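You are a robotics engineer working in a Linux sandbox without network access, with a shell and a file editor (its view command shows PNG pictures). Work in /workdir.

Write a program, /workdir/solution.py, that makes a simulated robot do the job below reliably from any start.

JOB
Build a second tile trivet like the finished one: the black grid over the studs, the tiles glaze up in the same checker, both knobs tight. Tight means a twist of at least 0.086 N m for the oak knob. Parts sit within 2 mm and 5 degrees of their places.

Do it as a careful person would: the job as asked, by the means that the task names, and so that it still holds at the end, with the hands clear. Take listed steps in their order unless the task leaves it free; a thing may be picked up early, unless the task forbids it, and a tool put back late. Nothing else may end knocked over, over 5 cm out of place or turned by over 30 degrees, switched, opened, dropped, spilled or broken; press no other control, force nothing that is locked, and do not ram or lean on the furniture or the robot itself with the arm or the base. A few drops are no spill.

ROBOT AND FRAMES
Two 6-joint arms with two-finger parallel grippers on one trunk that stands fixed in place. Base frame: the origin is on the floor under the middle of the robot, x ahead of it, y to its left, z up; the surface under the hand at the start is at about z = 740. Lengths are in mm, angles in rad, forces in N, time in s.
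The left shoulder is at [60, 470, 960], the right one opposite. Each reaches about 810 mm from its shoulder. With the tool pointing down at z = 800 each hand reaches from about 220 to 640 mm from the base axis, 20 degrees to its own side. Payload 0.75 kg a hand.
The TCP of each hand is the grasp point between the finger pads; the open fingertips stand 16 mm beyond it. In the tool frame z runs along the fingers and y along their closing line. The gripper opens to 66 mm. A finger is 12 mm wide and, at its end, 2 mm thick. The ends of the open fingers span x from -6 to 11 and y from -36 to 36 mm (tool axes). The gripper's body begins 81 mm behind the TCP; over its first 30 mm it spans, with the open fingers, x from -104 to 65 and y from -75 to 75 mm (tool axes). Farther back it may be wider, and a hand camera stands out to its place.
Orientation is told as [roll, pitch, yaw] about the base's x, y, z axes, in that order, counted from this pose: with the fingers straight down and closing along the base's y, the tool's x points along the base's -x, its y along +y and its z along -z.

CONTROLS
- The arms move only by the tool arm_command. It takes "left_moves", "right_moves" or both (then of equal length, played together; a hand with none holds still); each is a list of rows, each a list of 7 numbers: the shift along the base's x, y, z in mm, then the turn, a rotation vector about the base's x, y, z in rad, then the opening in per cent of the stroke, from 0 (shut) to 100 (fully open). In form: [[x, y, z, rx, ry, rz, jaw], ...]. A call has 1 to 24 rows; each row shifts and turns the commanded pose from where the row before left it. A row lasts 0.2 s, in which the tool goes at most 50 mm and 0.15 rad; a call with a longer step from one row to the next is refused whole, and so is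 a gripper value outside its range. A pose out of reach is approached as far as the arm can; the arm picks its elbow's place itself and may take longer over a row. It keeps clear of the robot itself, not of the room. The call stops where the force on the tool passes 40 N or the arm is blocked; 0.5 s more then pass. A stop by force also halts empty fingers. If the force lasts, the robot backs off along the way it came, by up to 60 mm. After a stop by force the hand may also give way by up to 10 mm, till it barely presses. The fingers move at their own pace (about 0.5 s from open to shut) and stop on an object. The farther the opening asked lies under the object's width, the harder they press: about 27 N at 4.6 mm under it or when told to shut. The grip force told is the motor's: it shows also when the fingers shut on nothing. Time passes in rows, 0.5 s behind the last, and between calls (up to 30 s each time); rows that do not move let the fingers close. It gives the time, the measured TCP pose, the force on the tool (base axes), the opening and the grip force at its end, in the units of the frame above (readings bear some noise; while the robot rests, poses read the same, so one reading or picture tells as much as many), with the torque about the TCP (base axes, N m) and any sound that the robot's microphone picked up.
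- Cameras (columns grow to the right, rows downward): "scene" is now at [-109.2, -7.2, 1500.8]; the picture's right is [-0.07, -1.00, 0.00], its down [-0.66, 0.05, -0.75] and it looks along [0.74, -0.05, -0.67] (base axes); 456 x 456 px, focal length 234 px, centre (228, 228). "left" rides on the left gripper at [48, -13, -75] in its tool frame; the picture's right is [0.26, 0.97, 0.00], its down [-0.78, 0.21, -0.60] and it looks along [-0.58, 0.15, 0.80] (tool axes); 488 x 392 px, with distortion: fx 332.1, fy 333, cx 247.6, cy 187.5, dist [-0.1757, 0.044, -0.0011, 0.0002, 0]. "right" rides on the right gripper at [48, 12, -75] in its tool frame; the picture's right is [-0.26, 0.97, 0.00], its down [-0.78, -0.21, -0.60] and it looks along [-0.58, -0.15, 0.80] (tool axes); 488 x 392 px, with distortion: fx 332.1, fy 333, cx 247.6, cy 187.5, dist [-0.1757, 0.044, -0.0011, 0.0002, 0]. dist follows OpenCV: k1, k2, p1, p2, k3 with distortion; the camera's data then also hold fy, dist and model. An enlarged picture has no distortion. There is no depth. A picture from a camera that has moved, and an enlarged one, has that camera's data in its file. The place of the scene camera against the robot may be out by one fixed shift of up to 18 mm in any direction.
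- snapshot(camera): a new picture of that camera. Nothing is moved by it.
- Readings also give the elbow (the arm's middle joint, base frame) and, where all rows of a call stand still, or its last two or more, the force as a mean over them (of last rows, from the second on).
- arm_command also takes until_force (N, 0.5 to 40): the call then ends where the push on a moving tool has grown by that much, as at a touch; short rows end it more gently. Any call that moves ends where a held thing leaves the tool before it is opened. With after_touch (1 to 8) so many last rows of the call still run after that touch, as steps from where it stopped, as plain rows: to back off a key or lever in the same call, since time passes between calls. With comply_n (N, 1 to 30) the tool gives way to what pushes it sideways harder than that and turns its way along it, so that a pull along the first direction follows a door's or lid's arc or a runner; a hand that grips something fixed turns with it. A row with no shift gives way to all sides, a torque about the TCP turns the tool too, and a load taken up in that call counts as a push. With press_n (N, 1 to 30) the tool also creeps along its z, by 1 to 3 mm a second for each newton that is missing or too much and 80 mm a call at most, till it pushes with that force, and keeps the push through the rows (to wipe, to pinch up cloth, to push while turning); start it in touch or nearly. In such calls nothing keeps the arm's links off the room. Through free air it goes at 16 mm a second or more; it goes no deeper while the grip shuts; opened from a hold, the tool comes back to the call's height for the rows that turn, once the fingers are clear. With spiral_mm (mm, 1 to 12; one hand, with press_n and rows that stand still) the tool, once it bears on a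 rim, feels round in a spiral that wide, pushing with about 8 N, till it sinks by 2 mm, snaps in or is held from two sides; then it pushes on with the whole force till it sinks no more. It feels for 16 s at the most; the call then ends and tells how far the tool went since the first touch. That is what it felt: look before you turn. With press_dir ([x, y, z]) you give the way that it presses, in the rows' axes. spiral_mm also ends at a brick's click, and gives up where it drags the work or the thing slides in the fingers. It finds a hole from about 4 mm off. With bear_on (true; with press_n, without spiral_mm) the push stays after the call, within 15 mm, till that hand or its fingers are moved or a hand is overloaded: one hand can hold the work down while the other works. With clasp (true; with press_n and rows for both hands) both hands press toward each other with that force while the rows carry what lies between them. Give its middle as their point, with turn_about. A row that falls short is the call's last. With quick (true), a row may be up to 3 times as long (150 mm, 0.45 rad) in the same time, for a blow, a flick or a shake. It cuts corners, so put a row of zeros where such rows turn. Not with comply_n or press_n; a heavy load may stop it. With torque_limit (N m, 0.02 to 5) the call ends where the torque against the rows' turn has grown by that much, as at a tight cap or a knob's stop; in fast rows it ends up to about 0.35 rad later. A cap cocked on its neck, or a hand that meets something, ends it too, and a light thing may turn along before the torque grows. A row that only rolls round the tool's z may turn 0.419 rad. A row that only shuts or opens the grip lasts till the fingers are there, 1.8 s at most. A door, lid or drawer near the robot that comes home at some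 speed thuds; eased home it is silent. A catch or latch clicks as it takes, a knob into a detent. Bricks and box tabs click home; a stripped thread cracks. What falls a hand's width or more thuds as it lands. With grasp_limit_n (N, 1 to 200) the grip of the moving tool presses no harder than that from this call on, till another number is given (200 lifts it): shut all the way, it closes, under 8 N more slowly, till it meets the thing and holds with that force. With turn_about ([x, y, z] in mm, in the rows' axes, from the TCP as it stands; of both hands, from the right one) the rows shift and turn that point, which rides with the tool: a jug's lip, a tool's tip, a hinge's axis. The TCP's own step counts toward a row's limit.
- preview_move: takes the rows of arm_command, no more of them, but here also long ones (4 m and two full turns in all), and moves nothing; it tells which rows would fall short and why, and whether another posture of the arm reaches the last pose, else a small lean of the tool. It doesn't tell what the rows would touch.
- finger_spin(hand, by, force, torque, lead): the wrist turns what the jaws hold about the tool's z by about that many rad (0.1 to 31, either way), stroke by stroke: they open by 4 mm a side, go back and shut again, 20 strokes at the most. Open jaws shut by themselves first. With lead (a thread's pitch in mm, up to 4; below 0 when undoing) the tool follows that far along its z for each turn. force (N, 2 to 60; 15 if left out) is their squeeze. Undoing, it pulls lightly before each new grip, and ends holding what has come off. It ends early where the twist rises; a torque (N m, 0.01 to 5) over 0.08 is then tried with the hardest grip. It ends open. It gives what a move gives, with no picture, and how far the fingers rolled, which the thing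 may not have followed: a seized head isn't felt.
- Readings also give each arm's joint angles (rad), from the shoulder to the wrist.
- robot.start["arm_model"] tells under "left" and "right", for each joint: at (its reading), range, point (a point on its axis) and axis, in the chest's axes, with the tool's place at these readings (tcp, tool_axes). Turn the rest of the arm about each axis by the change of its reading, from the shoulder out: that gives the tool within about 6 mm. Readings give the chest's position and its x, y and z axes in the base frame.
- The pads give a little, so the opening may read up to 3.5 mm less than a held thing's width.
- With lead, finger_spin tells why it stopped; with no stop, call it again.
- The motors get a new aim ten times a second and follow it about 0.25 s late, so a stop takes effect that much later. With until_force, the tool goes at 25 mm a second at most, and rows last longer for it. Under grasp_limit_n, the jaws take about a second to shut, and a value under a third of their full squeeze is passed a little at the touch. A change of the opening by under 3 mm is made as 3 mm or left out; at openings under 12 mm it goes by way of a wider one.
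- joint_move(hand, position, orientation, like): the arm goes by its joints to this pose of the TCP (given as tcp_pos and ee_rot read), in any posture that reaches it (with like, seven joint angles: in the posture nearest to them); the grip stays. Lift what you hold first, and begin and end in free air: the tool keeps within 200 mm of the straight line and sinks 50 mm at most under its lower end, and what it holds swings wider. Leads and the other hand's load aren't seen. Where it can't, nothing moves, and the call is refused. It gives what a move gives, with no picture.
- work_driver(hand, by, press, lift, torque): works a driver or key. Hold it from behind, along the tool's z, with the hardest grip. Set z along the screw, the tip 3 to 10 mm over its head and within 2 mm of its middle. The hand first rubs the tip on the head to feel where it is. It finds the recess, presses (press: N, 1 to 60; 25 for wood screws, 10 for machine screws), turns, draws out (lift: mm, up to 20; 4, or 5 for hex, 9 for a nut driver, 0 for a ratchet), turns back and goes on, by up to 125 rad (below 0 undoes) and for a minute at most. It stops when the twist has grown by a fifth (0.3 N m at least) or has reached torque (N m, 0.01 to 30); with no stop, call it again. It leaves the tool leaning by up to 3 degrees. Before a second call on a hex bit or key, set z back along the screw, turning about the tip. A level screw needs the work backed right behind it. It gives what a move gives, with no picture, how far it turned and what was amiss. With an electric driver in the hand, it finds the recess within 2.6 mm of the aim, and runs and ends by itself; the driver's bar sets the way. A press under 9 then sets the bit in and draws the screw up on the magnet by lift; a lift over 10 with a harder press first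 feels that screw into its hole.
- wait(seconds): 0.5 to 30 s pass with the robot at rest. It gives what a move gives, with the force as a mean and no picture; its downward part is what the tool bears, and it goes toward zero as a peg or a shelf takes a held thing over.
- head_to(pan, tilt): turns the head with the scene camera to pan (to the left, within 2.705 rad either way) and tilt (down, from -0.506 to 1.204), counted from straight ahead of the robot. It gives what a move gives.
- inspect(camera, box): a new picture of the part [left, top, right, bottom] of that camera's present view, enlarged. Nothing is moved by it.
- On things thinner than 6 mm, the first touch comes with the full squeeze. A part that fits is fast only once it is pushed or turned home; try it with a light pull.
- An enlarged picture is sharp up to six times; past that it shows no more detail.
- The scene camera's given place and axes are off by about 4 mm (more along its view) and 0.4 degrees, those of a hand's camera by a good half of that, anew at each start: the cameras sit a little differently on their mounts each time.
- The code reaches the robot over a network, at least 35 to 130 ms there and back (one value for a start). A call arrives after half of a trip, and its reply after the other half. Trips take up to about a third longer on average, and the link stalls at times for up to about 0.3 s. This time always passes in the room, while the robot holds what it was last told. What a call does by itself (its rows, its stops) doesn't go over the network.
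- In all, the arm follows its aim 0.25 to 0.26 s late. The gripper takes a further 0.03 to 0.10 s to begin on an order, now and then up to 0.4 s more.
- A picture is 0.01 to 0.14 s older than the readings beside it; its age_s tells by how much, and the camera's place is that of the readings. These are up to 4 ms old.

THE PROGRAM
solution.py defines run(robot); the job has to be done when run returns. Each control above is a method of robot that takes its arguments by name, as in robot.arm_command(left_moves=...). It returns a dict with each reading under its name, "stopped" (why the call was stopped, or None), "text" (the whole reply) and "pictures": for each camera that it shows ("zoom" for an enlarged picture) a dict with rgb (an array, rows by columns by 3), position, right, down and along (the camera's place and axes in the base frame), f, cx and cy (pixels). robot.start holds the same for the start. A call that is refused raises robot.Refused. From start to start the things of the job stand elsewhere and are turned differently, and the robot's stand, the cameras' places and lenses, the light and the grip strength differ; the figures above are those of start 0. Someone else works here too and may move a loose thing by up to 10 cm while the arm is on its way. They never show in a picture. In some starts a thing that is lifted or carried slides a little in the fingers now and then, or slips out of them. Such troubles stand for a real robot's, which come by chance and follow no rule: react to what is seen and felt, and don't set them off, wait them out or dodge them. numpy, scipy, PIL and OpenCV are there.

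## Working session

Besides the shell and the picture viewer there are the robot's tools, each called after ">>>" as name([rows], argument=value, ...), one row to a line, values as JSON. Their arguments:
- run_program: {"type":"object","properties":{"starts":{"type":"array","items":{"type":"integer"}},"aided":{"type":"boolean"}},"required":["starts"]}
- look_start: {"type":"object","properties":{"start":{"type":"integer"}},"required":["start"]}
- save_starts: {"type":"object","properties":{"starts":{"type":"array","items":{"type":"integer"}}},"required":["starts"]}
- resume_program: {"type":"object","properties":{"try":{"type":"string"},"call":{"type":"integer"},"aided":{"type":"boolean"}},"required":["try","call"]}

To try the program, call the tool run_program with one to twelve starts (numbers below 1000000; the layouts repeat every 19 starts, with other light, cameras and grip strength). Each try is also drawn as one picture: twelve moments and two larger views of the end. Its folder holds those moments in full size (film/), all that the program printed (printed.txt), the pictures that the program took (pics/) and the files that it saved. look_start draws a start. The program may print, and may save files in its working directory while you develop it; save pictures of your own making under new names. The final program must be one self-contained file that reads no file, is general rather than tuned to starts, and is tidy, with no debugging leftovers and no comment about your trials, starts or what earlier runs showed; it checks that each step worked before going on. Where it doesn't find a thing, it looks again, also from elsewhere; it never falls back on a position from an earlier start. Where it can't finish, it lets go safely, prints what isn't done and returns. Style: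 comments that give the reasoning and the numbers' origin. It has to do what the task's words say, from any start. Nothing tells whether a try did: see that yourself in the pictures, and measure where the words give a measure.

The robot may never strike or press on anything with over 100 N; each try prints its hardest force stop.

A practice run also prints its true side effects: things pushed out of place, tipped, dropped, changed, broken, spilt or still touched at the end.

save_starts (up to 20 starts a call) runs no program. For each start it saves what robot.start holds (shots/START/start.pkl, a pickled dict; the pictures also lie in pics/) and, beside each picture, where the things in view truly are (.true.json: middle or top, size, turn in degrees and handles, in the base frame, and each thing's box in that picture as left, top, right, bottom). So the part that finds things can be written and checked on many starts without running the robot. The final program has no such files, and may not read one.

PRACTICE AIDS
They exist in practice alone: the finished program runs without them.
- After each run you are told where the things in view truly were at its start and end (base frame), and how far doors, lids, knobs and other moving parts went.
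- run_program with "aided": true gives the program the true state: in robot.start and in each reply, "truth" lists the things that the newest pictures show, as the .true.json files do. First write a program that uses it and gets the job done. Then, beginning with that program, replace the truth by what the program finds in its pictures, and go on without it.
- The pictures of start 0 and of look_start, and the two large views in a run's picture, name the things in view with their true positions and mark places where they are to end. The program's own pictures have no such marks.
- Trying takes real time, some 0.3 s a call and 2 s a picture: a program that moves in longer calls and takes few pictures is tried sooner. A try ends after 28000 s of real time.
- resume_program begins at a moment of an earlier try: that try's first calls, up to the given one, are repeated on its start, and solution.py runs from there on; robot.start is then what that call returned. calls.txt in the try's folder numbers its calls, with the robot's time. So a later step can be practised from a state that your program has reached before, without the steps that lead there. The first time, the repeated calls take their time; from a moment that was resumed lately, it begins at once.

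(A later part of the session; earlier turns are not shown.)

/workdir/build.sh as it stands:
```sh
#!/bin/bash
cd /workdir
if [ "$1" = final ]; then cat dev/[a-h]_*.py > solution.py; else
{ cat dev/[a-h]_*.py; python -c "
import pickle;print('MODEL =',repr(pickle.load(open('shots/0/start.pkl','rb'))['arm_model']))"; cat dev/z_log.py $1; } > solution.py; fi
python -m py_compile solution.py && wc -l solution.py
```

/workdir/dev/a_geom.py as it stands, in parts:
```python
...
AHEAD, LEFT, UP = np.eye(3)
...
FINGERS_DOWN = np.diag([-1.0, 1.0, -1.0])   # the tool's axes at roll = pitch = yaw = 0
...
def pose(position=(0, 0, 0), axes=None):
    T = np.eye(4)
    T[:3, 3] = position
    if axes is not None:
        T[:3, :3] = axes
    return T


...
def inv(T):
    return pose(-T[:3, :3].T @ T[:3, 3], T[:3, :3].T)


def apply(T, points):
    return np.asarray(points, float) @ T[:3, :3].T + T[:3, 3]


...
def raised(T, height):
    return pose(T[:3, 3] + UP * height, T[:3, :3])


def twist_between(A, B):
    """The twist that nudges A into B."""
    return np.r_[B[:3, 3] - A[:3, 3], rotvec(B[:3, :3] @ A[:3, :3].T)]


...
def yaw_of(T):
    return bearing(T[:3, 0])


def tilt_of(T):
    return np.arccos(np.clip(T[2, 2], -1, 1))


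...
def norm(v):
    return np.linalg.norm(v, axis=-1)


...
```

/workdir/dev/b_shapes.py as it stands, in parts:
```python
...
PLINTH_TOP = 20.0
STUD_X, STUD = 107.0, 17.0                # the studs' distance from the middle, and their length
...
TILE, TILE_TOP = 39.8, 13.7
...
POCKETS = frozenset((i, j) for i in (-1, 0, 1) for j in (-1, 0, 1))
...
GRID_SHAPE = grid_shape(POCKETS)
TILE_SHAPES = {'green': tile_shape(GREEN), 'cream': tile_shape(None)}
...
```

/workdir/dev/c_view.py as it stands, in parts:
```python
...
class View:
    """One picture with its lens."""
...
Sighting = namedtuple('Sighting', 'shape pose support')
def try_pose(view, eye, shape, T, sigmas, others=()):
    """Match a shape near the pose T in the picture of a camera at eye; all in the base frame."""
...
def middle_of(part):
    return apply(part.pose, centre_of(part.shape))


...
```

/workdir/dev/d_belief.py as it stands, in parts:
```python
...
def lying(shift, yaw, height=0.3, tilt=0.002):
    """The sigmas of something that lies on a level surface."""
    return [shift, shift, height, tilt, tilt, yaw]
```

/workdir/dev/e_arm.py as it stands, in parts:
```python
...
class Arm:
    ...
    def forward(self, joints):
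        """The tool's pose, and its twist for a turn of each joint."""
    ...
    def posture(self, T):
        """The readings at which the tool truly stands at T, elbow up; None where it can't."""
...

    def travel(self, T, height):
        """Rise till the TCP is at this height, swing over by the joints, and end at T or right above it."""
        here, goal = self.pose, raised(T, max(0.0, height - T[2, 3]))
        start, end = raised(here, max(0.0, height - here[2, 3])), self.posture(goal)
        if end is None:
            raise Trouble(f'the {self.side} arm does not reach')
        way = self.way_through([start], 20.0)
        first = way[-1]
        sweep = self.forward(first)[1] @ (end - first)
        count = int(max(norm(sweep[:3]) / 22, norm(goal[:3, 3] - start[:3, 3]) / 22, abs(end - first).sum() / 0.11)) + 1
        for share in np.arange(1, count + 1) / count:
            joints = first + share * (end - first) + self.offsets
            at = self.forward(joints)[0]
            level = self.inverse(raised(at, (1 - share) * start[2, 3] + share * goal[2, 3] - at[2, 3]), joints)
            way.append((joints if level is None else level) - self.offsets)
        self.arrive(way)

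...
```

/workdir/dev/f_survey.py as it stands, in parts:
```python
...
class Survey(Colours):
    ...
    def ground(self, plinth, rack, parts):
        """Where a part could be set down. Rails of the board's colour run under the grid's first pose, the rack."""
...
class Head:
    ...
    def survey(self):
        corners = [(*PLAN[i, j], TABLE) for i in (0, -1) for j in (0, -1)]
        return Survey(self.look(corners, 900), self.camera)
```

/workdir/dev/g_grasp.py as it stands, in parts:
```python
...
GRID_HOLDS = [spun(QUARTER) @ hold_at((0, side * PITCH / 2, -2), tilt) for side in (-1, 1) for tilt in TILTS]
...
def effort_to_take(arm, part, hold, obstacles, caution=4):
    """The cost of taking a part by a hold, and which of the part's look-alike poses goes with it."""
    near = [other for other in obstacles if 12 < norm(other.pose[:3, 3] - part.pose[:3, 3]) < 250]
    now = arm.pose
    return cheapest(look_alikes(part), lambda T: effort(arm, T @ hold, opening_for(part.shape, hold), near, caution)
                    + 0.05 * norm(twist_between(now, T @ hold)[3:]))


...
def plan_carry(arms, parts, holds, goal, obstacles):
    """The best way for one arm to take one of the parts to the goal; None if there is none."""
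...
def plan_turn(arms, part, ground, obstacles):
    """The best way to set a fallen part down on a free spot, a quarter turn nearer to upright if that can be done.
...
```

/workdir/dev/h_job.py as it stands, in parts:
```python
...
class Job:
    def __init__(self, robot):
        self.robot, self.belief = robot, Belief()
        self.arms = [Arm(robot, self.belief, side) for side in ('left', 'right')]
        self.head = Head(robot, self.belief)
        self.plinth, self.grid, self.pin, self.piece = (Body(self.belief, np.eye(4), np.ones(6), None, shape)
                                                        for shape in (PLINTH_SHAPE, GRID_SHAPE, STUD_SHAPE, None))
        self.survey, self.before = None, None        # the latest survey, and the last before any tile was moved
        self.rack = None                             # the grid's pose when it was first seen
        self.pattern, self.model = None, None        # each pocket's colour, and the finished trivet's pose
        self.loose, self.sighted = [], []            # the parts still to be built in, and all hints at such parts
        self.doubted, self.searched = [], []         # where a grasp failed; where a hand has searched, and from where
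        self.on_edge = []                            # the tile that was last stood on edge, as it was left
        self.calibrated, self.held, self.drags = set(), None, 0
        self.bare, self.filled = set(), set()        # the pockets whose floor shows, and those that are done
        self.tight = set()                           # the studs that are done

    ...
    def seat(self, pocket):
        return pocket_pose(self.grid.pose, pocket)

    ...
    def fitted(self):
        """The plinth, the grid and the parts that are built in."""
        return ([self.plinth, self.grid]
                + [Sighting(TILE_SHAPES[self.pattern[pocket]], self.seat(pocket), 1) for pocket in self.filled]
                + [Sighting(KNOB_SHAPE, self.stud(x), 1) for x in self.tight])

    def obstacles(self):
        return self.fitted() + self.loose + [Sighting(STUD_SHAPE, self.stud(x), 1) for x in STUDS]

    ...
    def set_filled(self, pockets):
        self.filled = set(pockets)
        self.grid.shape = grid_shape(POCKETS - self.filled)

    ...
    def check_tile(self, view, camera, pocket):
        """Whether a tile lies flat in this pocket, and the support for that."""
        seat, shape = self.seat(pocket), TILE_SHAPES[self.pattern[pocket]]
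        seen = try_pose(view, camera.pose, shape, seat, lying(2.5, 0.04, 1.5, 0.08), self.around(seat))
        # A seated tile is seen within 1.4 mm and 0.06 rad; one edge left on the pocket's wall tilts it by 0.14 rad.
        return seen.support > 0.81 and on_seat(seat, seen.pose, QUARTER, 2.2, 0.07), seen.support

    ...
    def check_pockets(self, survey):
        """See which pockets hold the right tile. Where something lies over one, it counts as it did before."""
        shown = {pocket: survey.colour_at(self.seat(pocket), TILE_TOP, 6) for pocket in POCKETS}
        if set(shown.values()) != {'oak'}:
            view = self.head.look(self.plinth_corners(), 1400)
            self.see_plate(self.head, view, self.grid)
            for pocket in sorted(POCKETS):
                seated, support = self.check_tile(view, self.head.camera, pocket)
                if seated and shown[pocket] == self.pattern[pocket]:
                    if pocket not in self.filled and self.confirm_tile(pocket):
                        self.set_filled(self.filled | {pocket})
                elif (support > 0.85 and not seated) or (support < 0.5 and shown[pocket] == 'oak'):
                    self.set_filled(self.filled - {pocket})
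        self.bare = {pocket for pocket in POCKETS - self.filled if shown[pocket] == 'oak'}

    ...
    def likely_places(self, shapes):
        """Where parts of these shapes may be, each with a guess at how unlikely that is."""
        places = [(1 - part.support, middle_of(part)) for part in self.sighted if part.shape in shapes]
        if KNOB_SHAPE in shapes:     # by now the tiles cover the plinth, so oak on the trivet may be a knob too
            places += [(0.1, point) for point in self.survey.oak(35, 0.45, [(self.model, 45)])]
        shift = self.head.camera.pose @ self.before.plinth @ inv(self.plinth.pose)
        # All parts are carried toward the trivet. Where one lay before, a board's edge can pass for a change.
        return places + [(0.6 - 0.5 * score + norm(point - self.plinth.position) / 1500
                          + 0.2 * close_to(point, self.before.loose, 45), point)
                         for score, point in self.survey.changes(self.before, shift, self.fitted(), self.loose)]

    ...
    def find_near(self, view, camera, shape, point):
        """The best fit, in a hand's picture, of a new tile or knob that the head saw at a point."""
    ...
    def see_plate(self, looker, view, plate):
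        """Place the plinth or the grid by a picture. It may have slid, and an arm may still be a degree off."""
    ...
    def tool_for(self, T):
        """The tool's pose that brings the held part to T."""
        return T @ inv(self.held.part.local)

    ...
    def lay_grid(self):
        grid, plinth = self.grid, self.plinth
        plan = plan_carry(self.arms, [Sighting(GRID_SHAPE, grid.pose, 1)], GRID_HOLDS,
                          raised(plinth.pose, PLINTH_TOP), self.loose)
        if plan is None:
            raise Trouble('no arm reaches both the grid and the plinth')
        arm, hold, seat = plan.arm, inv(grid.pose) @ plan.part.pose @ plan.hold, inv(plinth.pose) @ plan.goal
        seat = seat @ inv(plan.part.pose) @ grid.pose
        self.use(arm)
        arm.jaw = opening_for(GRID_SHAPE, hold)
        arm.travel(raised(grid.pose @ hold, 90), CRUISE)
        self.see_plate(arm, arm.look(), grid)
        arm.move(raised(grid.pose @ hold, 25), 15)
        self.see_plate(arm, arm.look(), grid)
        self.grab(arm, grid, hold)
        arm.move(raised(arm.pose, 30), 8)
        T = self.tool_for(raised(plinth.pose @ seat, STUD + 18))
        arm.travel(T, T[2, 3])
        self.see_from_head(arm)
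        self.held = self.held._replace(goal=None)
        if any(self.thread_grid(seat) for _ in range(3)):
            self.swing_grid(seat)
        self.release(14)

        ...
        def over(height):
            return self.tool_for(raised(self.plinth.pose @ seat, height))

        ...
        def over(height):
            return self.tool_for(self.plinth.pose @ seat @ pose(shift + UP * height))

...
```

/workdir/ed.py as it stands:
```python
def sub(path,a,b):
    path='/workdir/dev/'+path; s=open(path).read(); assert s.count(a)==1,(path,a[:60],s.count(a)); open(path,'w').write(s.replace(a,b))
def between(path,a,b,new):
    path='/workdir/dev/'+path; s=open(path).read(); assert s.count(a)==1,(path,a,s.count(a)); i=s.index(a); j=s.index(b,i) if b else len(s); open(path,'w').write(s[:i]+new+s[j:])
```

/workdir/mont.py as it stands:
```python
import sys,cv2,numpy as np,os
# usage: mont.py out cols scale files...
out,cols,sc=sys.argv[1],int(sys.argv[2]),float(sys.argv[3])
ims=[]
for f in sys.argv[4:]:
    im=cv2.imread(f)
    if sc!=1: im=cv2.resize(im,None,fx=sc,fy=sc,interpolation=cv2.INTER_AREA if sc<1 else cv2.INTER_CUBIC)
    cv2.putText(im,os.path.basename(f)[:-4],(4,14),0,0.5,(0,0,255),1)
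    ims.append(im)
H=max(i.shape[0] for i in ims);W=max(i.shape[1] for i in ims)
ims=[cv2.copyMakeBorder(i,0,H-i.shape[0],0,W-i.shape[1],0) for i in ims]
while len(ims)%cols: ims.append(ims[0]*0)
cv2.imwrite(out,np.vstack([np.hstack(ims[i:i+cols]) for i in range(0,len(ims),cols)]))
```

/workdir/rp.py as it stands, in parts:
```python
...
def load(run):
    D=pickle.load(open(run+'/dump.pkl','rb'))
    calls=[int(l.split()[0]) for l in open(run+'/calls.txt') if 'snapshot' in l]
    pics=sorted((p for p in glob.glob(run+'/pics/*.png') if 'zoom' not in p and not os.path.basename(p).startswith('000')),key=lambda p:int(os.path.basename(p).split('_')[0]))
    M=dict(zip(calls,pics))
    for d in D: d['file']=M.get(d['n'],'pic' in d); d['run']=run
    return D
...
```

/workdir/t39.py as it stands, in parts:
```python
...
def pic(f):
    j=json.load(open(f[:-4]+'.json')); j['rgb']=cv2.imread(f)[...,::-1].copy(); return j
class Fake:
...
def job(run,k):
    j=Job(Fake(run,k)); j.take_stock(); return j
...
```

```bash
cd /workdir && sed -n '/def changes/,/^class \|^def /p' dev/f_survey.py | head -60; sed -n '/^def plausible/,/^def [a-z_]*(/p' dev/*.py | head -40; sed -n '/^def best_stance/,/^def [a-z_]*(/p' dev/*.py | head -50; cat t43.py | head -50; python - <<'EOF'
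import json,numpy as np,glob,os
out=[]
for f in sorted(glob.glob('runs/049_start125/pics/*_left.json'),key=lambda f:int(os.path.basename(f).split('_')[0])):
    n=int(os.path.basename(f).split('_')[0])
    c=json.load(open(f)); p=np.array(c['position']); a=np.array(c['along'])
    q=p+a*(775-p[2])/a[2]
    if n>380 and np.hypot(q[0]-405,q[1]-79)<75: out.append(f"{n}:({q[0]:.0f},{q[1]:.0f},h{p[2]:.0f})")
print(' '.join(out))
EOF
```

```text
    def changes(self, before, shift, fitted, loose):
        """Where a thing has come to lie since the stock before, other than the known parts: (score up to 1, point).

        The shift takes the trivet back to where it stood then.
        """
        now = self.plan(self.log, 25)
        then, shifted = (before.survey.plan(before.survey.log, 25, T) for T in (np.eye(4), shift))
        # Where a part lay, with its shadow of 18 pixels, there should now be the colour that is usual round about.
        usual = cv2.medianBlur(np.uint8(np.clip(100 * now + 200, 0, 255)), 41) / np.float32(100) - 2
        then = np.where(before.survey.silhouettes(before.loose, 18)[..., None] > 0, usual, then)
        # Grain and soft shadows stay under 0.15, except on black, which no loose part is.
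        changed = ramp(np.minimum(difference(now - then), difference(now - shifted)), 0.1, 0.25)
        changed *= (now[..., 1] > -1.5) * (1 - self.silhouettes(loose, 18))
        kinds = self.kinds(raised_plan(25), 0.1)
        for kind, shape in {**TILE_SHAPES, 'oak': KNOB_SHAPE}.items():      # something may lie on a fitted part
            changed *= 1 - kinds[kind] * self.silhouettes([part for part in fitted if part.shape is shape], 3)
        # A thing that has been nudged leaves only thin lines.
        score = cv2.GaussianBlur(cv2.morphologyEx(changed, cv2.MORPH_OPEN, np.ones((4, 4))), (0, 0), 6)
        score *= score == cv2.dilate(score, np.ones((9, 9)))
        points = [np.r_[spot, TABLE + 25] for spot in self.candidates(score, 0.15, [])]
        return [(look_up(score, point[None])[0], point) for point in points]

    def along_ray(self, point, heights):
        """The head tells depth poorly: what it sees at a point may lie at these heights over the table as well."""
        ray = point - self.camera.position
        return [point + ray * (TABLE + height - point[2]) / ray[2] for height in heights]

    def lines_up(self, point, parts):
        """Whether what the head sees at a point is one of these parts."""
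        return any(norm(self.along_ray(point, [middle[2] - TABLE])[0] - middle) < 20
                   for middle in map(middle_of, parts))

    def room(self, surface, plinth, parts):
        """For each cell, how far a surface goes on round it (below 0 off it). The plinth counts as part of it."""
        free, eye = surface | (PLAN[..., 0] < self.edge + 6), self.camera.position
        for height in np.linspace(0, PLINTH_TOP + TILE_TOP, 5):      # the plinth hides some table behind it
            free |= plate_gap(plinth, PLAN + (eye[:2] - PLAN) * height / (eye[2] - TABLE)) < 5
        free = cv2.morphologyEx(free.astype(np.uint8), cv2.MORPH_CLOSE, np.ones((4, 4), np.uint8))
        for part in parts:
            free[norm(PLAN - middle_of(part)[:2]) < 0.65 * part.shape.narrowest] = 0
        gaps = [cv2.distanceTransform(side, cv2.DIST_L2, 5) * CELL for side in (free, 1 - free)]
        return np.float32(np.minimum(gaps[0] - gaps[1], PLAN[..., 0] - self.edge + 4))

    def ground(self, plinth, rack, parts):
        """Where a part could be set down. Rails of the board's colour run under the grid's first pose, the rack."""
        rails = (abs(abs((PLAN - rack[:2, 3]) @ rack[:2, 0]) - RAIL_X) < 15) & (plate_gap(rack, PLAN) < 25)
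        beside = plate_gap(plinth, PLAN)
        table, board, either = (np.float32(np.minimum(self.room(surface & ~rails, plinth, parts), beside))
                                for surface in (self.bare, self.board, self.bare | self.board))
        return Ground(TABLE + BOARD * (board > table), np.maximum(table, board), either)


def joined(pieces):
def plausible(part, others):
    """Cut the support of a pose that sinks into the table or the other things, or hangs in the air."""
    corners = apply(part.pose, np.vstack(part.shape.corners))
    points = ((corners + corners[:, None]) / 2).reshape(-1, 3)
    height = points[:, 2].min() - TABLE
    # A part may lie on the grid as well as in its pockets, so the grid counts as a tolerance only.
    gap = min(other.shape.gap(apply(inv(other.pose), points)) for other in others if other.shape.tint != BLACK)
    sunk, hanging = -min(height + 3, gap) - 3, min(height - BOARD, gap - GRID_TOP) - 3
    return part._replace(support=part.support - 0.05 * max(0.0, sunk, hanging))


class Survey(Colours):
    """What one wide, sharp picture of the head camera shows."""

    def __init__(self, view, camera):
        super().__init__(view, camera, PLAN[(abs(PLAN - (510, 0)) < (190, 500)).all(-1)])
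        orange, green, bright = tones(self.plan(cv2.GaussianBlur(self.log, (0, 0), 1.5), 0))
        self.bare = (abs(orange) < 0.18) & (abs(green) < 0.12) & (bright > -0.7)
        self.board = (abs(orange - 0.4) < 0.22) & (abs(green + 0.15) < 0.15) & (bright > -0.7)
        # The table begins where most of the strip ahead of the robot has its colour for 20 mm on end.
        share = (self.bare & (bright > -0.2))[:, abs(PLAN[0, :, 1]) < 300].mean(1)
        self.edge = PLAN[np.argmax(np.minimum.reduce([share[k:k - 10] for k in range(10)]) > 0.5), 0, 0]

    def plan(self, image, height, shift=np.eye(4)):
        """The image as seen from above, true for what lies so high over the table."""
        return sample(image, self.pixels(apply(shift, raised_plan(height))))

    def table_near(self, point):
        return PLAN[self.bare & (PLAN[..., 0] > self.edge + 10) & (norm(PLAN - point[:2]) < 180)]

    def plates(self, likeness, height, pockets, least):
        """Rough poses at which the outline of a plinth or grid fits a colour, the best first."""
        image, points = self.plan(likeness, height), patch(150)
        best, yaws = np.zeros_like(image), np.zeros(image.shape)
        for yaw in np.radians(np.arange(0, 180, 4)):
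            local = points @ rot(UP * yaw)[:2, :2]
            gap = plate_gap(np.eye(4), local)
            hole = pockets & (abs(wrap(local, PITCH)).max(-1) < POCKET / 2) & (abs(local).max(-1) < BODY / 2)
            score = stands_out(image, (gap < 0) & ~hole, hole | (abs(gap - 12) < 8))
            best, yaws = np.maximum(best, score), np.where(score > best, yaw, yaws)
def best_stance(view, eye, shape, stances, middles, others=(), doubt=4.0, judge=lambda seen: seen):
    """Find how a tile or knob stands whose middle lies within about so many mm of one of these points."""
    tries = []
    for group, tilt, yaw, bonus in stances:
        for start in (pose(middle, axes) @ pose(-centre_of(shape)) for middle in middles for axes in group):
            seen = try_pose(view, eye, shape, start, lying(doubt, yaw, doubt, tilt), others)
            if tilt_of(seen.pose) >= 0.6 * tilt_of(start):      # else it is an earlier stance again
                seen = judge(seen)
                tries.append((seen.support + bonus, seen))
        score, best = max(tries, key=lambda entry: entry[0])
        if score > 0.93:
            break
    return best


def stances_of(shape):
def best_stance(view, eye, shape, stances, middles, others=(), *a, **k):
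    r = _bs(view, eye, shape, stances, middles, others, *a, **k)
    if view.lens is not None: DUMP.append(dict(pic=keep(view), kind='stance', n=LOG['calls'], free=np.packbits(view.free), eye=eye, shape=name(shape), middles=middles, others=[(name(o.shape), o.pose) for o in others], out=r.pose))
    paint(view, shape, inv(eye) @ r.pose, [(o.shape, inv(eye) @ o.pose) for o in others], r.support > .6)
    if view.lens is not None: say(f"stance {name(r.shape)} {r.support:.2f} off{(middle_of(r)-np.mean(middles,0)).round()}", show(r.pose), true_near(middle_of(r), 'knob' if shape is KNOB_SHAPE else ' tile') or '')
    return r
def miss(a, T):
from t39 import *
import resource
j=job('runs/047_start103',1); s=j.survey
print(j.plinth.position,j.grid.position,s.edge,s.bare.sum(),s.board.sum(),len(j.filled),sorted(j.bare)[:3]); print([(*middle_of(p).round(1).tolist(),round(float(p.support),2)) for p in j.loose])
428:(394,50,h906) 431:(396,49,h877) 435:(402,34,h867) 454:(406,17,h941) 457:(425,23,h923)
```

```bash
cd /workdir && cat t39.py; cat lib.py; sed -n '/^def plan_carry/,/^def [a-z_]*(/p' dev/g_grasp.py; sed -n '/^def effort(/,/^def [a-z_]*(/p' dev/g_grasp.py;  sed -n '/def posture/,/def way_through/p' dev/e_arm.py; ls runs/049_start125/pics/*.png | xargs -n1 basename | sort -n | awk -F_ '$1>330 && $1<560' | sed 's/.png//;s/_zoom/z/;s/_left/L/;s/_right/R/' | tr '\n' ' '
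```

```text
from lib import *
import json,os,sys
def pic(f):
    j=json.load(open(f[:-4]+'.json')); j['rgb']=cv2.imread(f)[...,::-1].copy(); return j
class Fake:
    start=pickle.load(open('shots/0/start.pkl','rb'))
    def __init__(s,run,k):
        s.scene=sorted(glob.glob(run+'/pics/*_scene.png'))[1]
        s.z=sorted(glob.glob(run+'/pics/*_zoom.png'),key=lambda f:int(os.path.basename(f).split('_')[0]))
        n=[int(os.path.basename(f).split('_')[0]) for f in s.z]; starts=[i for i in range(len(n)) if i==0 or n[i]!=n[i-1]+1]
        s.z=s.z[starts[k]:]
    def head_to(s,**k): pass
    def snapshot(s,**k): return dict(pictures=dict(scene=pic(s.scene)))
    def inspect(s,**k): return dict(pictures=dict(zoom=pic(s.z.pop(0))))
Arm.park=lambda s:None
def job(run,k):
    j=Job(Fake(run,k)); j.take_stock(); return j
def draw(j):
    s=j.survey; room=s.room(s.bare,j.plinth.pose,j.loose)
    im=s.plan(s.view.colour,0).clip(0,255).astype(np.uint8)[...,::-1].copy()
    im[room<0]=im[room<0]*(1,.4,1); im[abs(room-10)<1]=(0,0,255); im[abs(plate_gap(j.plinth.pose,PLAN))<1]=(255,0,0)
    return cv2.resize(im[50:260,230:490][::-1,::-1].copy(),None,fx=2,fy=2)
if __name__=='__main__':
    ims=[]
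    for r in sys.argv[1:]:
        for k in (0,1):
            j=job('runs/'+r,k); p=j.plan_drag(); ims.append(draw(j))
            print(r,k,j.plinth.position.round(),p and (round(p.cost,1),p.goal[-1][:2,3]))
    cv2.imwrite('v/b.png',tile_images(ims,4))
import glob,pickle,sys,time
for f in sorted(glob.glob('/workdir/dev/[a-h]_*.py')): exec(compile(open(f).read(),f,'exec'))
np.set_printoptions(suppress=True,linewidth=200,precision=2)
def canvas(view,sc=1): return cv2.resize(view.colour.clip(0,255).astype(np.uint8),None,fx=sc,fy=sc,interpolation=cv2.INTER_CUBIC)[...,::-1].copy()
def draw(im,view,shape,T,others=(),sc=1,col=(255,0,255)):
    o=Outline(view,shape,T,others)
    if not len(o.pixels): return
    fr=sample(view.free,o.pixels[:,None],cv2.INTER_NEAREST)[:,0]
    for u,f in zip((o.pixels+.5)*sc-.5,fr):
        if f: cv2.circle(im,(int(u[0]*16),int(u[1]*16)),12,col,-1,cv2.LINE_AA,4)
def tile_images(ims,cols):
    H=max(i.shape[0] for i in ims);W=max(i.shape[1] for i in ims)
    ims=[cv2.copyMakeBorder(i,0,H-i.shape[0],0,W-i.shape[1],0) for i in ims]
    while len(ims)%cols: ims.append(ims[0]*0)
    return np.vstack([np.hstack(ims[i:i+cols]) for i in range(0,len(ims),cols)])
SETS=sorted(glob.glob('/workdir/runs/008_start*'),key=lambda s:int(s.split('start')[1]))
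def plan_carry(arms, parts, holds, goal, obstacles):
    """The best way for one arm to take one of the parts to the goal; None if there is none."""
    best, shape = Plan(8.0, *[None] * 4), parts[0].shape

    def effort_to_put(T):
        dip = arm.strain(dipped(arm, T, 3, 8) @ hold) if shape in TILE_SHAPES.values() else 0.0
        return effort(arm, T @ hold, WIDTHS[shape]) + 0.5 * dip

    for arm in arms:
        for hold in holds:
            put, end = cheapest(look_alikes(Sighting(shape, goal, 1)), effort_to_put)
            for part in parts:
                if put < best.cost:
                    take, start = effort_to_take(arm, part, hold, obstacles)
                    if put + take < best.cost:
                        best = Plan(put + take, arm, part._replace(pose=start), hold, end)
    return best if best.arm else None


def resting(shape, spot, height, axes):
def effort(arm, T, opening, obstacles=(), caution=4):
    """What it costs to come down to the tool pose T: awkward joints, a slanted view, things in the way."""
    body, wrist = apply(T, GRIPPER_BODY), apply(T, -WRIST * UP)
    # The robot's own deck reaches to x = 180 at z = 825, by preview_move. A wall stands beyond y = -650,
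    # and the wrist, 100 mm thick, must not lean out toward it.
    floor = np.where(body[:, 0] < 190, 830, TABLE + BOARD + 6)
    if T[2, 2] > -0.5 or (body[:, 2] < floor).any() or abs(wrist[1]) > max(560, abs(T[1, 3]) + 20):
        return np.inf
    cost = arm.strain(T, raised(T, 70))
    if cost == np.inf:
        return cost
    # The tool's x falls when the camera's side goes down, which gives a flat view of the work.
    cost += 1.5 * (1 - T[2, 2] ** 2) + 0.8 * max(0.0, -T[2, 0]) + 3 * max(0.0, abs(T[2, 1]) - 0.3)
    for other in obstacles:
        cost += caution * ramp(other.shape.gap(apply(inv(other.pose) @ T, gripper_points(opening))), 4, -4)
    # A grasp that has failed is tried in another way: 20 mm or 0.4 rad from it.
    cost += sum(2 for miss in arm.misses
                if norm(T[:3, 3] - miss[:3, 3]) < 20 and norm(twist_between(T, miss)[3:]) < 0.4)
    # Low over the table there are boards and cloths.
    return cost + 3 * ramp(body[:, 2].min() - TABLE, 40, 15) + 2 * ramp(abs(body[:, 1]).max(), 620, 660)


def effort_to_take(arm, part, hold, obstacles, caution=4):
    def posture(self, T):
        """The readings at which the tool truly stands at T, elbow up; None where it can't."""
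        wrist = apply(T, -WRIST * UP) - self.pivots[1]
        if norm(wrist) > 600:
            return None
        seed = self.zero.copy()
        seed[0] += self.axes[0, 2] * wrap(bearing(wrist) - bearing(self.pivots[4] - self.pivots[1]))
        at, slope = self.forward(seed)
        seed[5] += slope[5, 5] * wrap(bearing(T[:3, 1]) - bearing(at[:3, 1]))
        joints = self.inverse(T, seed)
        if joints is None:
            return None
        joints = wrap(joints - self.offsets)
        return joints if self.margins(joints).min() > 0 else None

    def margins(self, joints):
        return np.minimum(joints - self.usable[:, 0], self.usable[:, 1] - joints)

    def strain(self, *poses):
        """How awkward the worst of these poses is: near 0 with room to spare, 1 at a limit."""
        worst = 0.0
        for T in poses:
            joints = self.posture(T)
            if joints is None:
                return np.inf
            worst = max(worst, np.exp(-self.margins(joints) / 0.15).sum())
        return worst

    def stood_back(self, T, distance):
        """T shifted toward the camera's side, so that the camera looks at T's place slantwise; less far if need be."""
        back = unit(T[:3, 0] * (1, 1, 0))
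        options = [nudged(T, np.r_[back * distance * share, 0, 0, 0]) for share in (1.0, 0.7, 0.4)]
        return next((T for T in options if self.strain(T) < 0.8), T)

    # ---- as a frame in the filter

    @property
    def offsets(self):
        return self.steady + self.passing

    @property
    def pose(self):
        return self.forward(self.joints + self.offsets)[0]

    @property
    def position(self):
        return self.pose[:3, 3]

    def correct(self, errors):
        self.steady, self.passing = self.steady + errors[:6], self.passing + errors[6:]

    def motion(self):
        T, slope = self.forward(self.joints + self.offsets)
        slope[:3] += skew(T[:3, 3]) @ slope[3:]
        motion = np.zeros((6, len(self.belief.cov)))
        motion[:, self.span] = np.hstack([slope, slope])
        return motion

    # ---- readings and pictures

    def read(self, reply):
        side = self.side
        self.width, self.force = reply[side + '_width'], np.array(reply[side + '_ft_force'])
        self.moment = np.array(reply[side + '_moment'])
        axes = Rotation.from_euler('xyz', reply[side + '_ee_rot']).as_matrix() @ FINGERS_DOWN
        self.take_reading(pose(reply[side + '_tcp_pos'], axes), np.array(reply[side + '_joint angles'])[JOINTS])

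    def take_reading(self, T, rough):
        # The pose is told more finely than the joints are.
        joints = self.inverse(T, rough)
        joints = rough if joints is None else joints
        way = norm(joints - self.joints)
        keep = np.exp(-way / 0.8 - 0.04 * min(1.0, way / 0.003))
        self.passing *= keep
        self.belief.blur(slice(self.span.start + 6, self.span.stop), PASSING * np.sqrt(1 - keep ** 2), keep)
        self.reading, self.joints = T, joints

    def look(self, calibrate=False):
        """A new picture, less what the fingers cover. To calibrate, the fingers place the camera first."""
        view = View(self.robot.snapshot(camera=self.side)['pictures'][self.side])
        self.take_reading(view.told @ inv(self.mount), self.joints)
        if calibrate:
            T, slope = self.belief.relation(self.camera, self)
            fitted, cov, support = match(view, fingers_shape(self.width), T, slope @ self.belief.cov @ slope.T, [])
            if support > 0.6:
                self.belief.measure(self.camera, self, fitted, cov)
        for side in (-1, 1):
            finger = [finger_section(self.width, side, back) for back in (0, 15, 30, 45, 55, 62)]
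            knuckle = [(x, side * (self.width / 2 + y), z) for x in (-25, 0, 27) for y in (4, 20, 45)
                       for z in (-30, -50)]
            for corners in (np.vstack(finger), knuckle):
                view.cover(apply(inv(self.camera.local), corners), 4)
        return view

    # ---- moving

    def send(self, twists, **options):
        """One call of the arm. Gives why it stopped, if it did."""
        rows = [[*map(float, twist), 100 * self.jaw / OPEN] for twist in twists]
        reply = self.robot.arm_command(**{self.side + '_moves': rows}, **options)
        self.read(reply)
        stopped = reply['stopped'] or ('it is too near the robot itself' if "robot's body" in reply['text'] else None)
        if stopped or 'press_n' in options:       # then the robot has set the motors' aim by itself
            self.aim, self.heading = self.joints + self.sag, np.zeros(6)
        return stopped

    def steer(self, aims, **options):
        """Take the motors' aim through these postures, a row each. Gives why it stopped, if it did."""
        poses = [self.forward(aim)[0] for aim in [self.aim, *aims]]
        rows = [twist_between(a, b) for a, b in zip(poses, poses[1:])]
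        self.aim = aims[-1]
        stops = (self.send(rows[first:first + 24], **options) for first in range(0, len(rows), 24))
        return next(filter(None, stops), None)

    def follow(self, way):
        """Run through postures. The aim leads each joint by its play, whichever way it turns."""
        aims, last = [], self.joints
        for joints in way:
            turning = abs(joints - last) > (0.0015 if len(way) == 1 else 0.0003)
            self.heading = np.where(turning, np.sign(joints - last), self.heading)
            lead = self.sag + self.heading * PLAY
            if not aims:
                aims.append(np.where(turning, last + lead, self.aim))
            aims.append(np.where(turning, joints + lead, aims[-1]))
            last = np.where(turning, joints, last)
        stopped = self.steer(aims)
        if stopped:
            raise Trouble(f'the {self.side} arm stopped: {stopped}')

    def way_through(self, poses, pace):
331L 335L 338L 343L 346L 349L 351L 355L 359L 362L 369L 373L 377L 379L 382L 392z 393z 394z 395z 396z 397z 398z 399z 400z 403L 407L 410L 413L 415L 417L 419L 422L 428L 431L 435L 438L 441z 442z 443z 444z 445z 446z 447z 448z 449z 454L 457L 460L 464L 467L 470L 474L 477z 478z 479z 480z 481z 482z 483z 484z 485z 488L 492L 494L 497L 501L 505L 510z 511z 512z 513z 514z 515z 516z 517z 518z 521L 525L 527L 530L 533L 537z 538z 539z 540z 541z 542z 543z 544z 545z 547L 549L 551L 554L 556L 559z 
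```

```bash
cd /workdir && P=runs/049_start125/pics; python mont.py v/b.png 4 0.72 $P/400_zoom.png $P/403_left.png $P/407_left.png $P/410_left.png $P/413_left.png $P/422_left.png $P/428_left.png $P/438_left.png $P/449_zoom.png $P/454_left.png $P/457_left.png $P/460_left.png; cat > t44.py <<'EOF'
from t39 import *
Job.confirm_tile=lambda s,p:True
_c=Job.check_tile
def ct(s,v,c,p):
    r=_c(s,v,c,p); print(p,r[0],round(float(r[1]),2),end='; '); return r
Job.check_tile=ct
f=Fake('runs/049_start125',0)
n=[int(os.path.basename(x).split('_')[0]) for x in f.z]; st=[n[i] for i in range(len(n)) if i==0 or n[i]!=n[i-1]+1]; print(st)
j=job('runs/049_start125',st.index(477)); print(); print(j.grid.position,j.grid_on,sorted(j.filled),j.bare)
EOF
time python t44.py; sed -n '/^def resting_places/,/^def effort_to_leave/p' dev/g_grasp.py; sed -n '/^def try_pose/,/^def [a-z_]*(/p' dev/*.py | head -20; grep -n "^TILE\b\|^TILE,\|TILE_TOP" dev/b_shapes.py | head -3
```

```text
[5, 32, 59, 63, 77, 85, 212, 242, 266, 315, 392, 441, 477, 510, 537, 559, 588, 613, 640, 665, 691, 716, 743, 766, 790, 816, 841, 868, 893, 916, 945, 971, 998, 1025, 1051]
(-1, -1) True 0.98; (-1, 0) True 0.98; (-1, 1) True 0.98; (0, -1) True 1.0; (0, 0) True 0.98; (0, 1) False 0.48; (1, -1) True 0.95; (1, 0) False 1.0; (1, 1) True 1.0; 
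[354.19  83.78 760.05] True [(-1, -1), (-1, 0), (-1, 1), (0, -1), (0, 0), (1, -1), (1, 1)] {(1, 0)}
def resting_places(arm, shape, ground):
    """Poses on the table or a board for a fallen part, each with a toll for the turning that is still left there.

    Any part tips the last 0.1 rad by itself, and a tile falls flat from 0.7 rad.
    """
    def next_grasp(T):
        return min(8, *(effort(arm, T @ spun(turn) @ hold_at(centre_of(shape), tilt), OPEN)
                        for turn in (0, np.pi) for tilt in (-1.0, 1.0)))

    # The hand leans best some 380 mm from the shoulder, with room round it, and away from the wall.
    score = (400 + np.minimum(ground.clear, 70) - 0.3 * abs(norm(PLAN - arm.pivots[1, :2]) - 380)
             - 0.1 * abs(PLAN[..., 1]) - 100 * ramp(abs(PLAN[..., 1]), 420, 600))
    tolls = [(0, 0.1), (5, QUARTER + 0.1), (16, np.pi)] + ([] if shape is KNOB_SHAPE else [(1, 0.7)])
    places = [(toll, resting(shape, PLAN[cell], ground.height[cell], axes))
              for cell in peaks(score * (ground.level > 40), 0, 80)[:3]
              for toll, tilt in tolls for side in (-1, 1) for axes in tipped(side * tilt, 8)]
    return [(toll + (next_grasp(T) if abs(T[2, 2]) < 0.5 else 0), T) for toll, T in places]


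def crowding(T, ground):
    """The cost of a gripper's body low over other things, which are taken to be up to 35 mm high."""
    body = apply(T, GRIPPER_BODY)
    return 3 * (ramp(body[:, 2] - TABLE, 50, 20) * ramp(look_up(ground.clear, body), 25, 0)).max()


def effort_to_leave(arm, hold, places, ground):
def try_pose(view, eye, shape, T, sigmas, others=()):
    """Match a shape near the pose T in the picture of a camera at eye; all in the base frame."""
    into = inv(eye)
    turn = np.kron(np.eye(2), into[:3, :3])
    fitted, _, support = match(view, shape, into @ T, turn @ np.diag(np.square(sigmas)) @ turn.T,
                               [(other.shape, into @ other.pose) for other in others])
    return Sighting(shape, eye @ fitted, support)


def tipped(angle, count, period=2 * np.pi):
def try_pose(view, eye, shape, T, sigmas, others=()):
    LOG['tp'] = r = _tp(view, eye, shape, T, sigmas, others)
    if shape is KNOB_SHAPE and sigmas[0] == 1.5:
        paint(view, shape, inv(eye) @ r.pose, [], True); say(f'knob check {r.support:.2f}', (inv(T) @ r.pose)[:3, 3], true_near(T[:3, 3], 'knob') or '')
    return r
_ct = Job.check_tile
def ct(s, view, camera, pocket):
13:TILE, TILE_TOP = 39.8, 13.7
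119:    shape.add_block(-TILE / 2, TILE / 2, TILE / 2, TILE_TOP)
121:        shape.add_wall(side * TILE / 2, side, TILE - 6, TILE_TOP, 0.5, 3)
real	0m13.686s
user	0m13.926s
sys	0m0.116s
```

View /workdir/v/b.png

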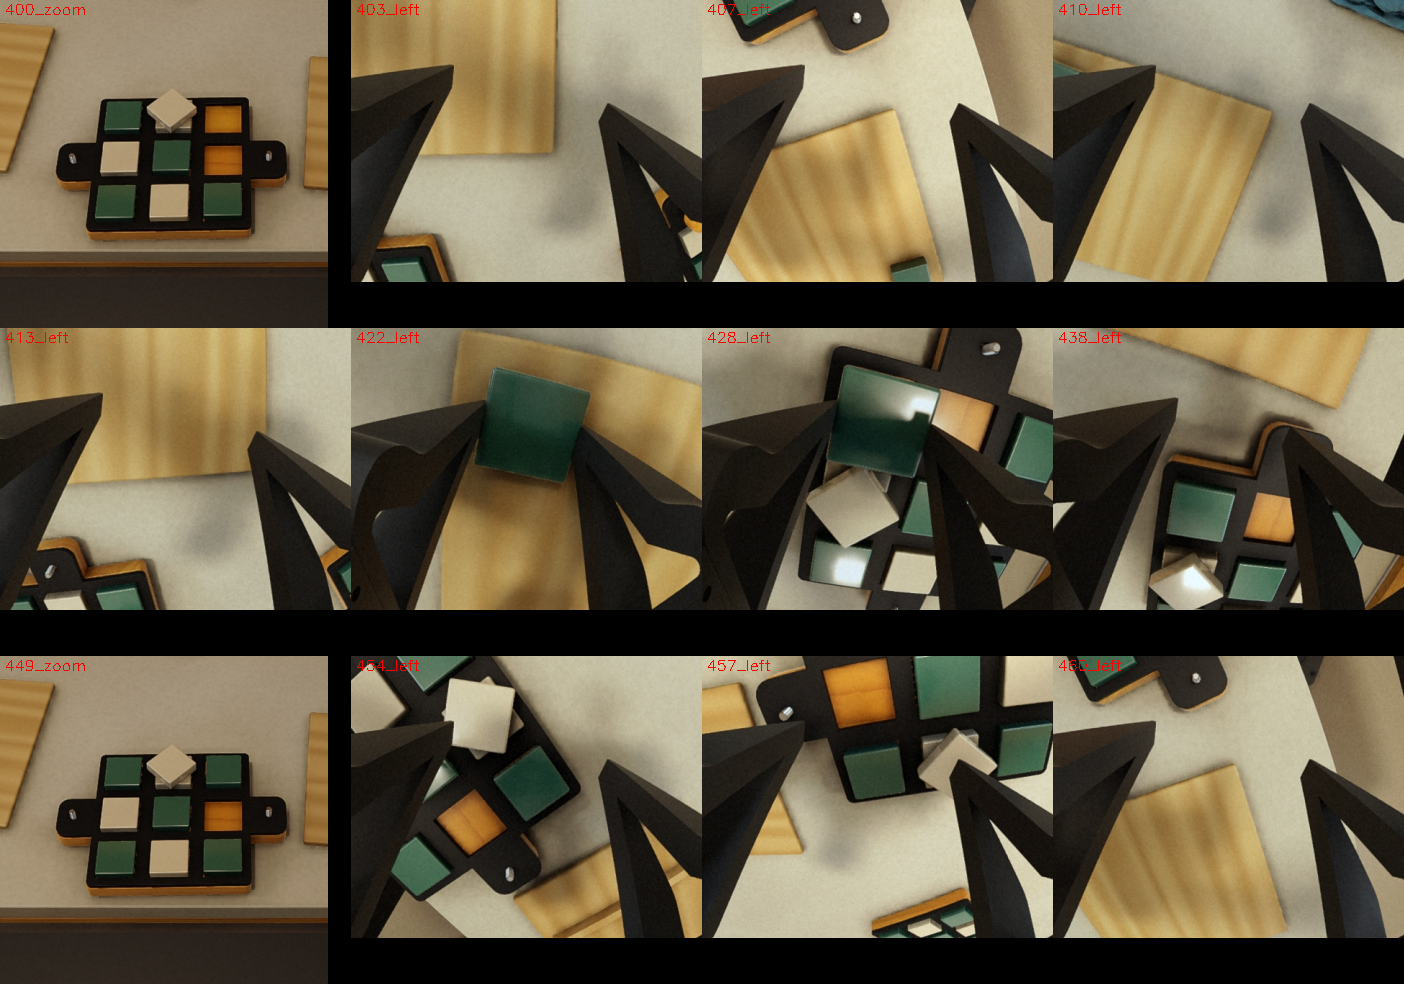

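```bash
cd /workdir && cat > e1.py <<'EOF'
from ed import *
sub('h_job.py', """        self.on_edge = []   """, """        self.tops = []                               # points just over the set tiles, and how clear each tile showed
        self.on_edge = []   """)
sub('h_job.py', """            self.see_plate(self.head, view, self.grid)
            for pocket in sorted(POCKETS):
                seated, support = self.check_tile(view, self.head.camera, pocket)
""", """            self.see_plate(self.head, view, self.grid)
            self.tops = []
            for pocket in sorted(POCKETS):
                seated, support = self.check_tile(view, self.head.camera, pocket)
                if shown[pocket] != 'oak':
                    self.tops.append((support, apply(self.seat(pocket), 1.5 * TILE_TOP * UP)))
""")
sub('h_job.py', """[(self.model, 45)])]
        shift =""", """[(self.model, 45)])]
        else:                        # a tile on one of its own colour shows only by hiding half of that one's outline
            places += [(support - 0.4, point) for support, point in self.tops]
        shift =""")
sub('e_arm.py', '''    def travel(self, T, height):
        """Rise till the TCP is at this height, swing over by the joints, and end at T or right above it."""
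        here, goal = self.pose, raised(T, max(0.0, height - T[2, 3]))
        start, end = raised(here, max(0.0, height - here[2, 3])), self.posture(goal)
''', '''    def travel(self, T, height, load=((0, 0, 0),)):
        """Rise to this height, swing over by the joints, and end at T or right above it.

        The tool may tilt on its way, so the height is that of the lowest of the load's points (in the tool's frame).
        """
        def lowest(T):
            return apply(T, load)[:, 2].min()

        start, goal = (raised(T, max(0.0, height - lowest(T))) for T in (self.pose, T))
        end = self.posture(goal)
''')
sub('e_arm.py', """(1 - share) * start[2, 3] + share * goal[2, 3] - at[2, 3]), joints)""", """(1 - share) * lowest(start) + share * lowest(goal) - lowest(at)), joints)""")
sub('h_job.py', """        T = self.tool_for(raised(plinth.pose @ seat, STUD + 18))
        arm.travel(T, T[2, 3])
""", """        over = raised(plinth.pose @ seat, STUD + 18)
        arm.travel(self.tool_for(over), over[2, 3], apply(grid.local, np.vstack(GRID_SHAPE.corners)))
""")
sub('g_grasp.py', """                    take, start = effort_to_take(arm, part, hold, obstacles)
                    if put + take < best.cost:
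""", """                    take, start = effort_to_take(arm, part, hold, obstacles)
                    if shape is GRID_SHAPE and take < np.inf:      # a wrist that has to unwind swings the grid wide
                        take += 3 * (abs(arm.posture(start @ hold)[5] - arm.posture(end @ hold)[5]) > np.pi)
                    if put + take < best.cost:
""")
EOF
python e1.py && grep -n "^def apply" -A4 dev/a_geom.py; sed -n '/^def effort_to_take/,/^def [a-z_]*(/p' dev/g_grasp.py | head -12; cat > t45.py <<'EOF'
from t39 import *
import types
Job.confirm_tile=lambda s,p:True
f=Fake('runs/049_start125',0)
n=[int(os.path.basename(x).split('_')[0]) for x in f.z]; st=[n[i] for i in range(len(n)) if i==0 or n[i]!=n[i-1]+1]
j=job('runs/049_start125',st.index(477)); j.set_filled(j.filled|{(0,1)})
pl=sorted(j.likely_places([TILE_SHAPES['cream'],TILE_SHAPES['green']]),key=lambda p:p[0]); print([(round(float(c),2),p.round()) for c,p in pl[:5]])
for nm in ('454','438','457'):
    view=View(pic(f'runs/049_start125/pics/{nm}_left.png')); eye=view.told
    best=None
    for dx in (-8,0,8):
      for dy in (-8,0,8):
        s=try_pose(view,eye,j.grid.shape,pose((dx,dy,0))@j.grid.pose,lying(8,.05,8,.04),j.fitted()[2:])
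        if best is None or s.support>best.support: best=s
    cam=types.SimpleNamespace(pose=j.grid.pose@inv(best.pose)@eye); cam.position=cam.pose[:3,3]
    t=time.time(); seen=j.find_near(view,cam,TILE_SHAPES['cream'],pl[0][1])
    print(nm,'grid',round(best.support,2),'seen',round(seen.support,2),middle_of(seen),np.degrees(tilt_of(seen.pose)),np.degrees(yaw_of(seen.pose)),seen.shape is TILE_SHAPES['cream'],round(time.time()-t,1))
    if nm=='454':
        j.loose=[seen]
        g=j.survey.ground(j.plinth.pose,j.rack,[seen]); p=plan_turn(j.arms,seen,g,j.obstacles()); print('turn',p and (p.cost,p.arm.side)); j.loose=[]
print(j.grid.position)
EOF
cat > t46.py <<'EOF'
from t39 import *
import sys
def case(run,k):
    j=job(run,k)
    plan=plan_carry(j.arms,[Sighting(GRID_SHAPE,j.grid.pose,1)],GRID_HOLDS,raised(j.plinth.pose,PLINTH_TOP),j.loose)
    arm=plan.arm; a,b=arm.posture(plan.part.pose@plan.hold),arm.posture(plan.goal@plan.hold)
    print(run,k,arm.side,round(plan.cost,2),'dj',b-a,'tilt',round(float(tilt_of(plan.hold@pose((0,0,0),FINGERS_DOWN))),2))
    arm.joints=arm.posture(raised(plan.part.pose@plan.hold,30)); over=raised(plan.goal,STUD+18); load=apply(inv(plan.hold),np.vstack(GRID_SHAPE.corners))
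    for L in (None,load):
        out=[]; arm.arrive=lambda way:out.extend(way)
        T=over@plan.hold
        arm.travel(T,T[2,3]) if L is None else arm.travel(T,over[2,3],L)
        Ts=[arm.forward(q)[0] for q in out]; low=np.array([apply(T,load)[:,2].min() for T in Ts]); st=np.array([twist_between(p,q) for p,q in zip(Ts,Ts[1:])])
        print('  rows',len(out),'lowest after rise',low[3:].min().round(),'end',low[-1].round(1),'want',over[2,3].round(1),'max step',norm(st[:,:3]).max().round(),norm(st[:,3:]).max().round(2))
case('runs/049_start123',2); case('runs/049_start123',1); case('runs/049_start127',1)
EOF
(python t45.py & python t46.py; wait)
```

```text
53:def apply(T, points):
54-    return np.asarray(points, float) @ T[:3, :3].T + T[:3, 3]
55-
56-
57-def nudged(T, twist):
def effort_to_take(arm, part, hold, obstacles, caution=4):
    """The cost of taking a part by a hold, and which of the part's look-alike poses goes with it."""
    near = [other for other in obstacles if 12 < norm(other.pose[:3, 3] - part.pose[:3, 3]) < 250]
    now = arm.pose
    return cheapest(look_alikes(part), lambda T: effort(arm, T @ hold, opening_for(part.shape, hold), near, caution)
                    + 0.05 * norm(twist_between(now, T @ hold)[3:]))


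def dipped(arm, seat, shift, height, dip=0.13):
[(0.08, array([410.,  85., 781.])), (0.55, array([299.,  27., 781.])), (0.58, array([297., 139., 781.])), (0.58, array([410., 141., 781.])), (0.58, array([353., 140., 781.]))]
454 grid 0.91 seen 0.94 [409.58  86.03 781.12] 0.023144937792620685 -44.704016043023145 True 0.5
turn (np.float64(0.16486311222237504), 'left')
438 grid 0.67 seen 0.92 [409.17  89.54 778.15] 0.08045209614928553 45.492021682971156 True 0.6
457 grid 0.89 seen 0.7 [412.12  87.07 777.64] 0.08217379153328477 45.687722932317804 True 10.3
[354.19  83.78 760.05]
runs/049_start123 2 left 1.74 dj [ 0.21 -0.2   0.47 -0.97 -0.04  1.91] tilt 0.5
  rows 35 lowest after rise 766.0 end 794.9 want 795.0 max step 4.0 0.04
  rows 36 lowest after rise 795.0 end 795.0 want 795.0 max step 12.0 0.04
runs/049_start123 1 right 0.79 dj [ 0.54  0.23 -0.45 -0.54 -0.2  -2.35] tilt 0.34
  rows 41 lowest after rise 770.0 end 794.8 want 795.0 max step 7.0 0.08
  rows 41 lowest after rise 795.0 end 795.0 want 795.0 max step 8.0 0.08
runs/049_start127 1 right 0.33 dj [ 0.52  0.22 -0.44 -0.27 -0.01 -2.53] tilt 0.17
  rows 38 lowest after rise 781.0 end 794.8 want 795.0 max step 7.0 0.09
  rows 38 lowest after rise 795.0 end 795.0 want 795.0 max step 8.0 0.09
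```

```bash
cd /workdir && ./build.sh final && python -c "import solution; print('ok')" && awk 'length>120' solution.py | wc -l && diff final_048.py solution.py
```

```text
2271 solution.py
ok
0
849,852c849,858
<     def travel(self, T, height):
<         """Rise till the TCP is at this height, swing over by the joints, and end at T or right above it."""
<         here, goal = self.pose, raised(T, max(0.0, height - T[2, 3]))
<         start, end = raised(here, max(0.0, height - here[2, 3])), self.posture(goal)
---
>     def travel(self, T, height, load=((0, 0, 0),)):
>         """Rise to this height, swing over by the joints, and end at T or right above it.
> 
>         The tool may tilt on its way, so the height is that of the lowest of the load's points (in the tool's frame).
>         """
>         def lowest(T):
>             return apply(T, load)[:, 2].min()
> 
>         start, goal = (raised(T, max(0.0, height - lowest(T))) for T in (self.pose, T))
>         end = self.posture(goal)
862c868
<             level = self.inverse(raised(at, (1 - share) * start[2, 3] + share * goal[2, 3] - at[2, 3]), joints)
---
>             level = self.inverse(raised(at, (1 - share) * lowest(start) + share * lowest(goal) - lowest(at)), joints)
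1352a1359,1360
>                     if shape is GRID_SHAPE and take < np.inf:      # a wrist that has to unwind swings the grid wide
>                         take += 3 * (abs(arm.posture(start @ hold)[5] - arm.posture(end @ hold)[5]) > np.pi)
1446a1455
>         self.tops = []                               # points just over the set tiles, and how clear each tile showed
1580a1590
>             self.tops = []
1582a1593,1594
>                 if shown[pocket] != 'oak':
>                     self.tops.append((support, apply(self.seat(pocket), 1.5 * TILE_TOP * UP)))
1601a1614,1615
>         else:                        # a tile on one of its own colour shows only by hiding half of that one's outline
>             places += [(support - 0.4, point) for support, point in self.tops]
1929,1930c1943,1944
<         T = self.tool_for(raised(plinth.pose @ seat, STUD + 18))
<         arm.travel(T, T[2, 3])
---
>         over = raised(plinth.pose @ seat, STUD + 18)
>         arm.travel(self.tool_for(over), over[2, 3], apply(grid.local, np.vstack(GRID_SHAPE.corners)))
```

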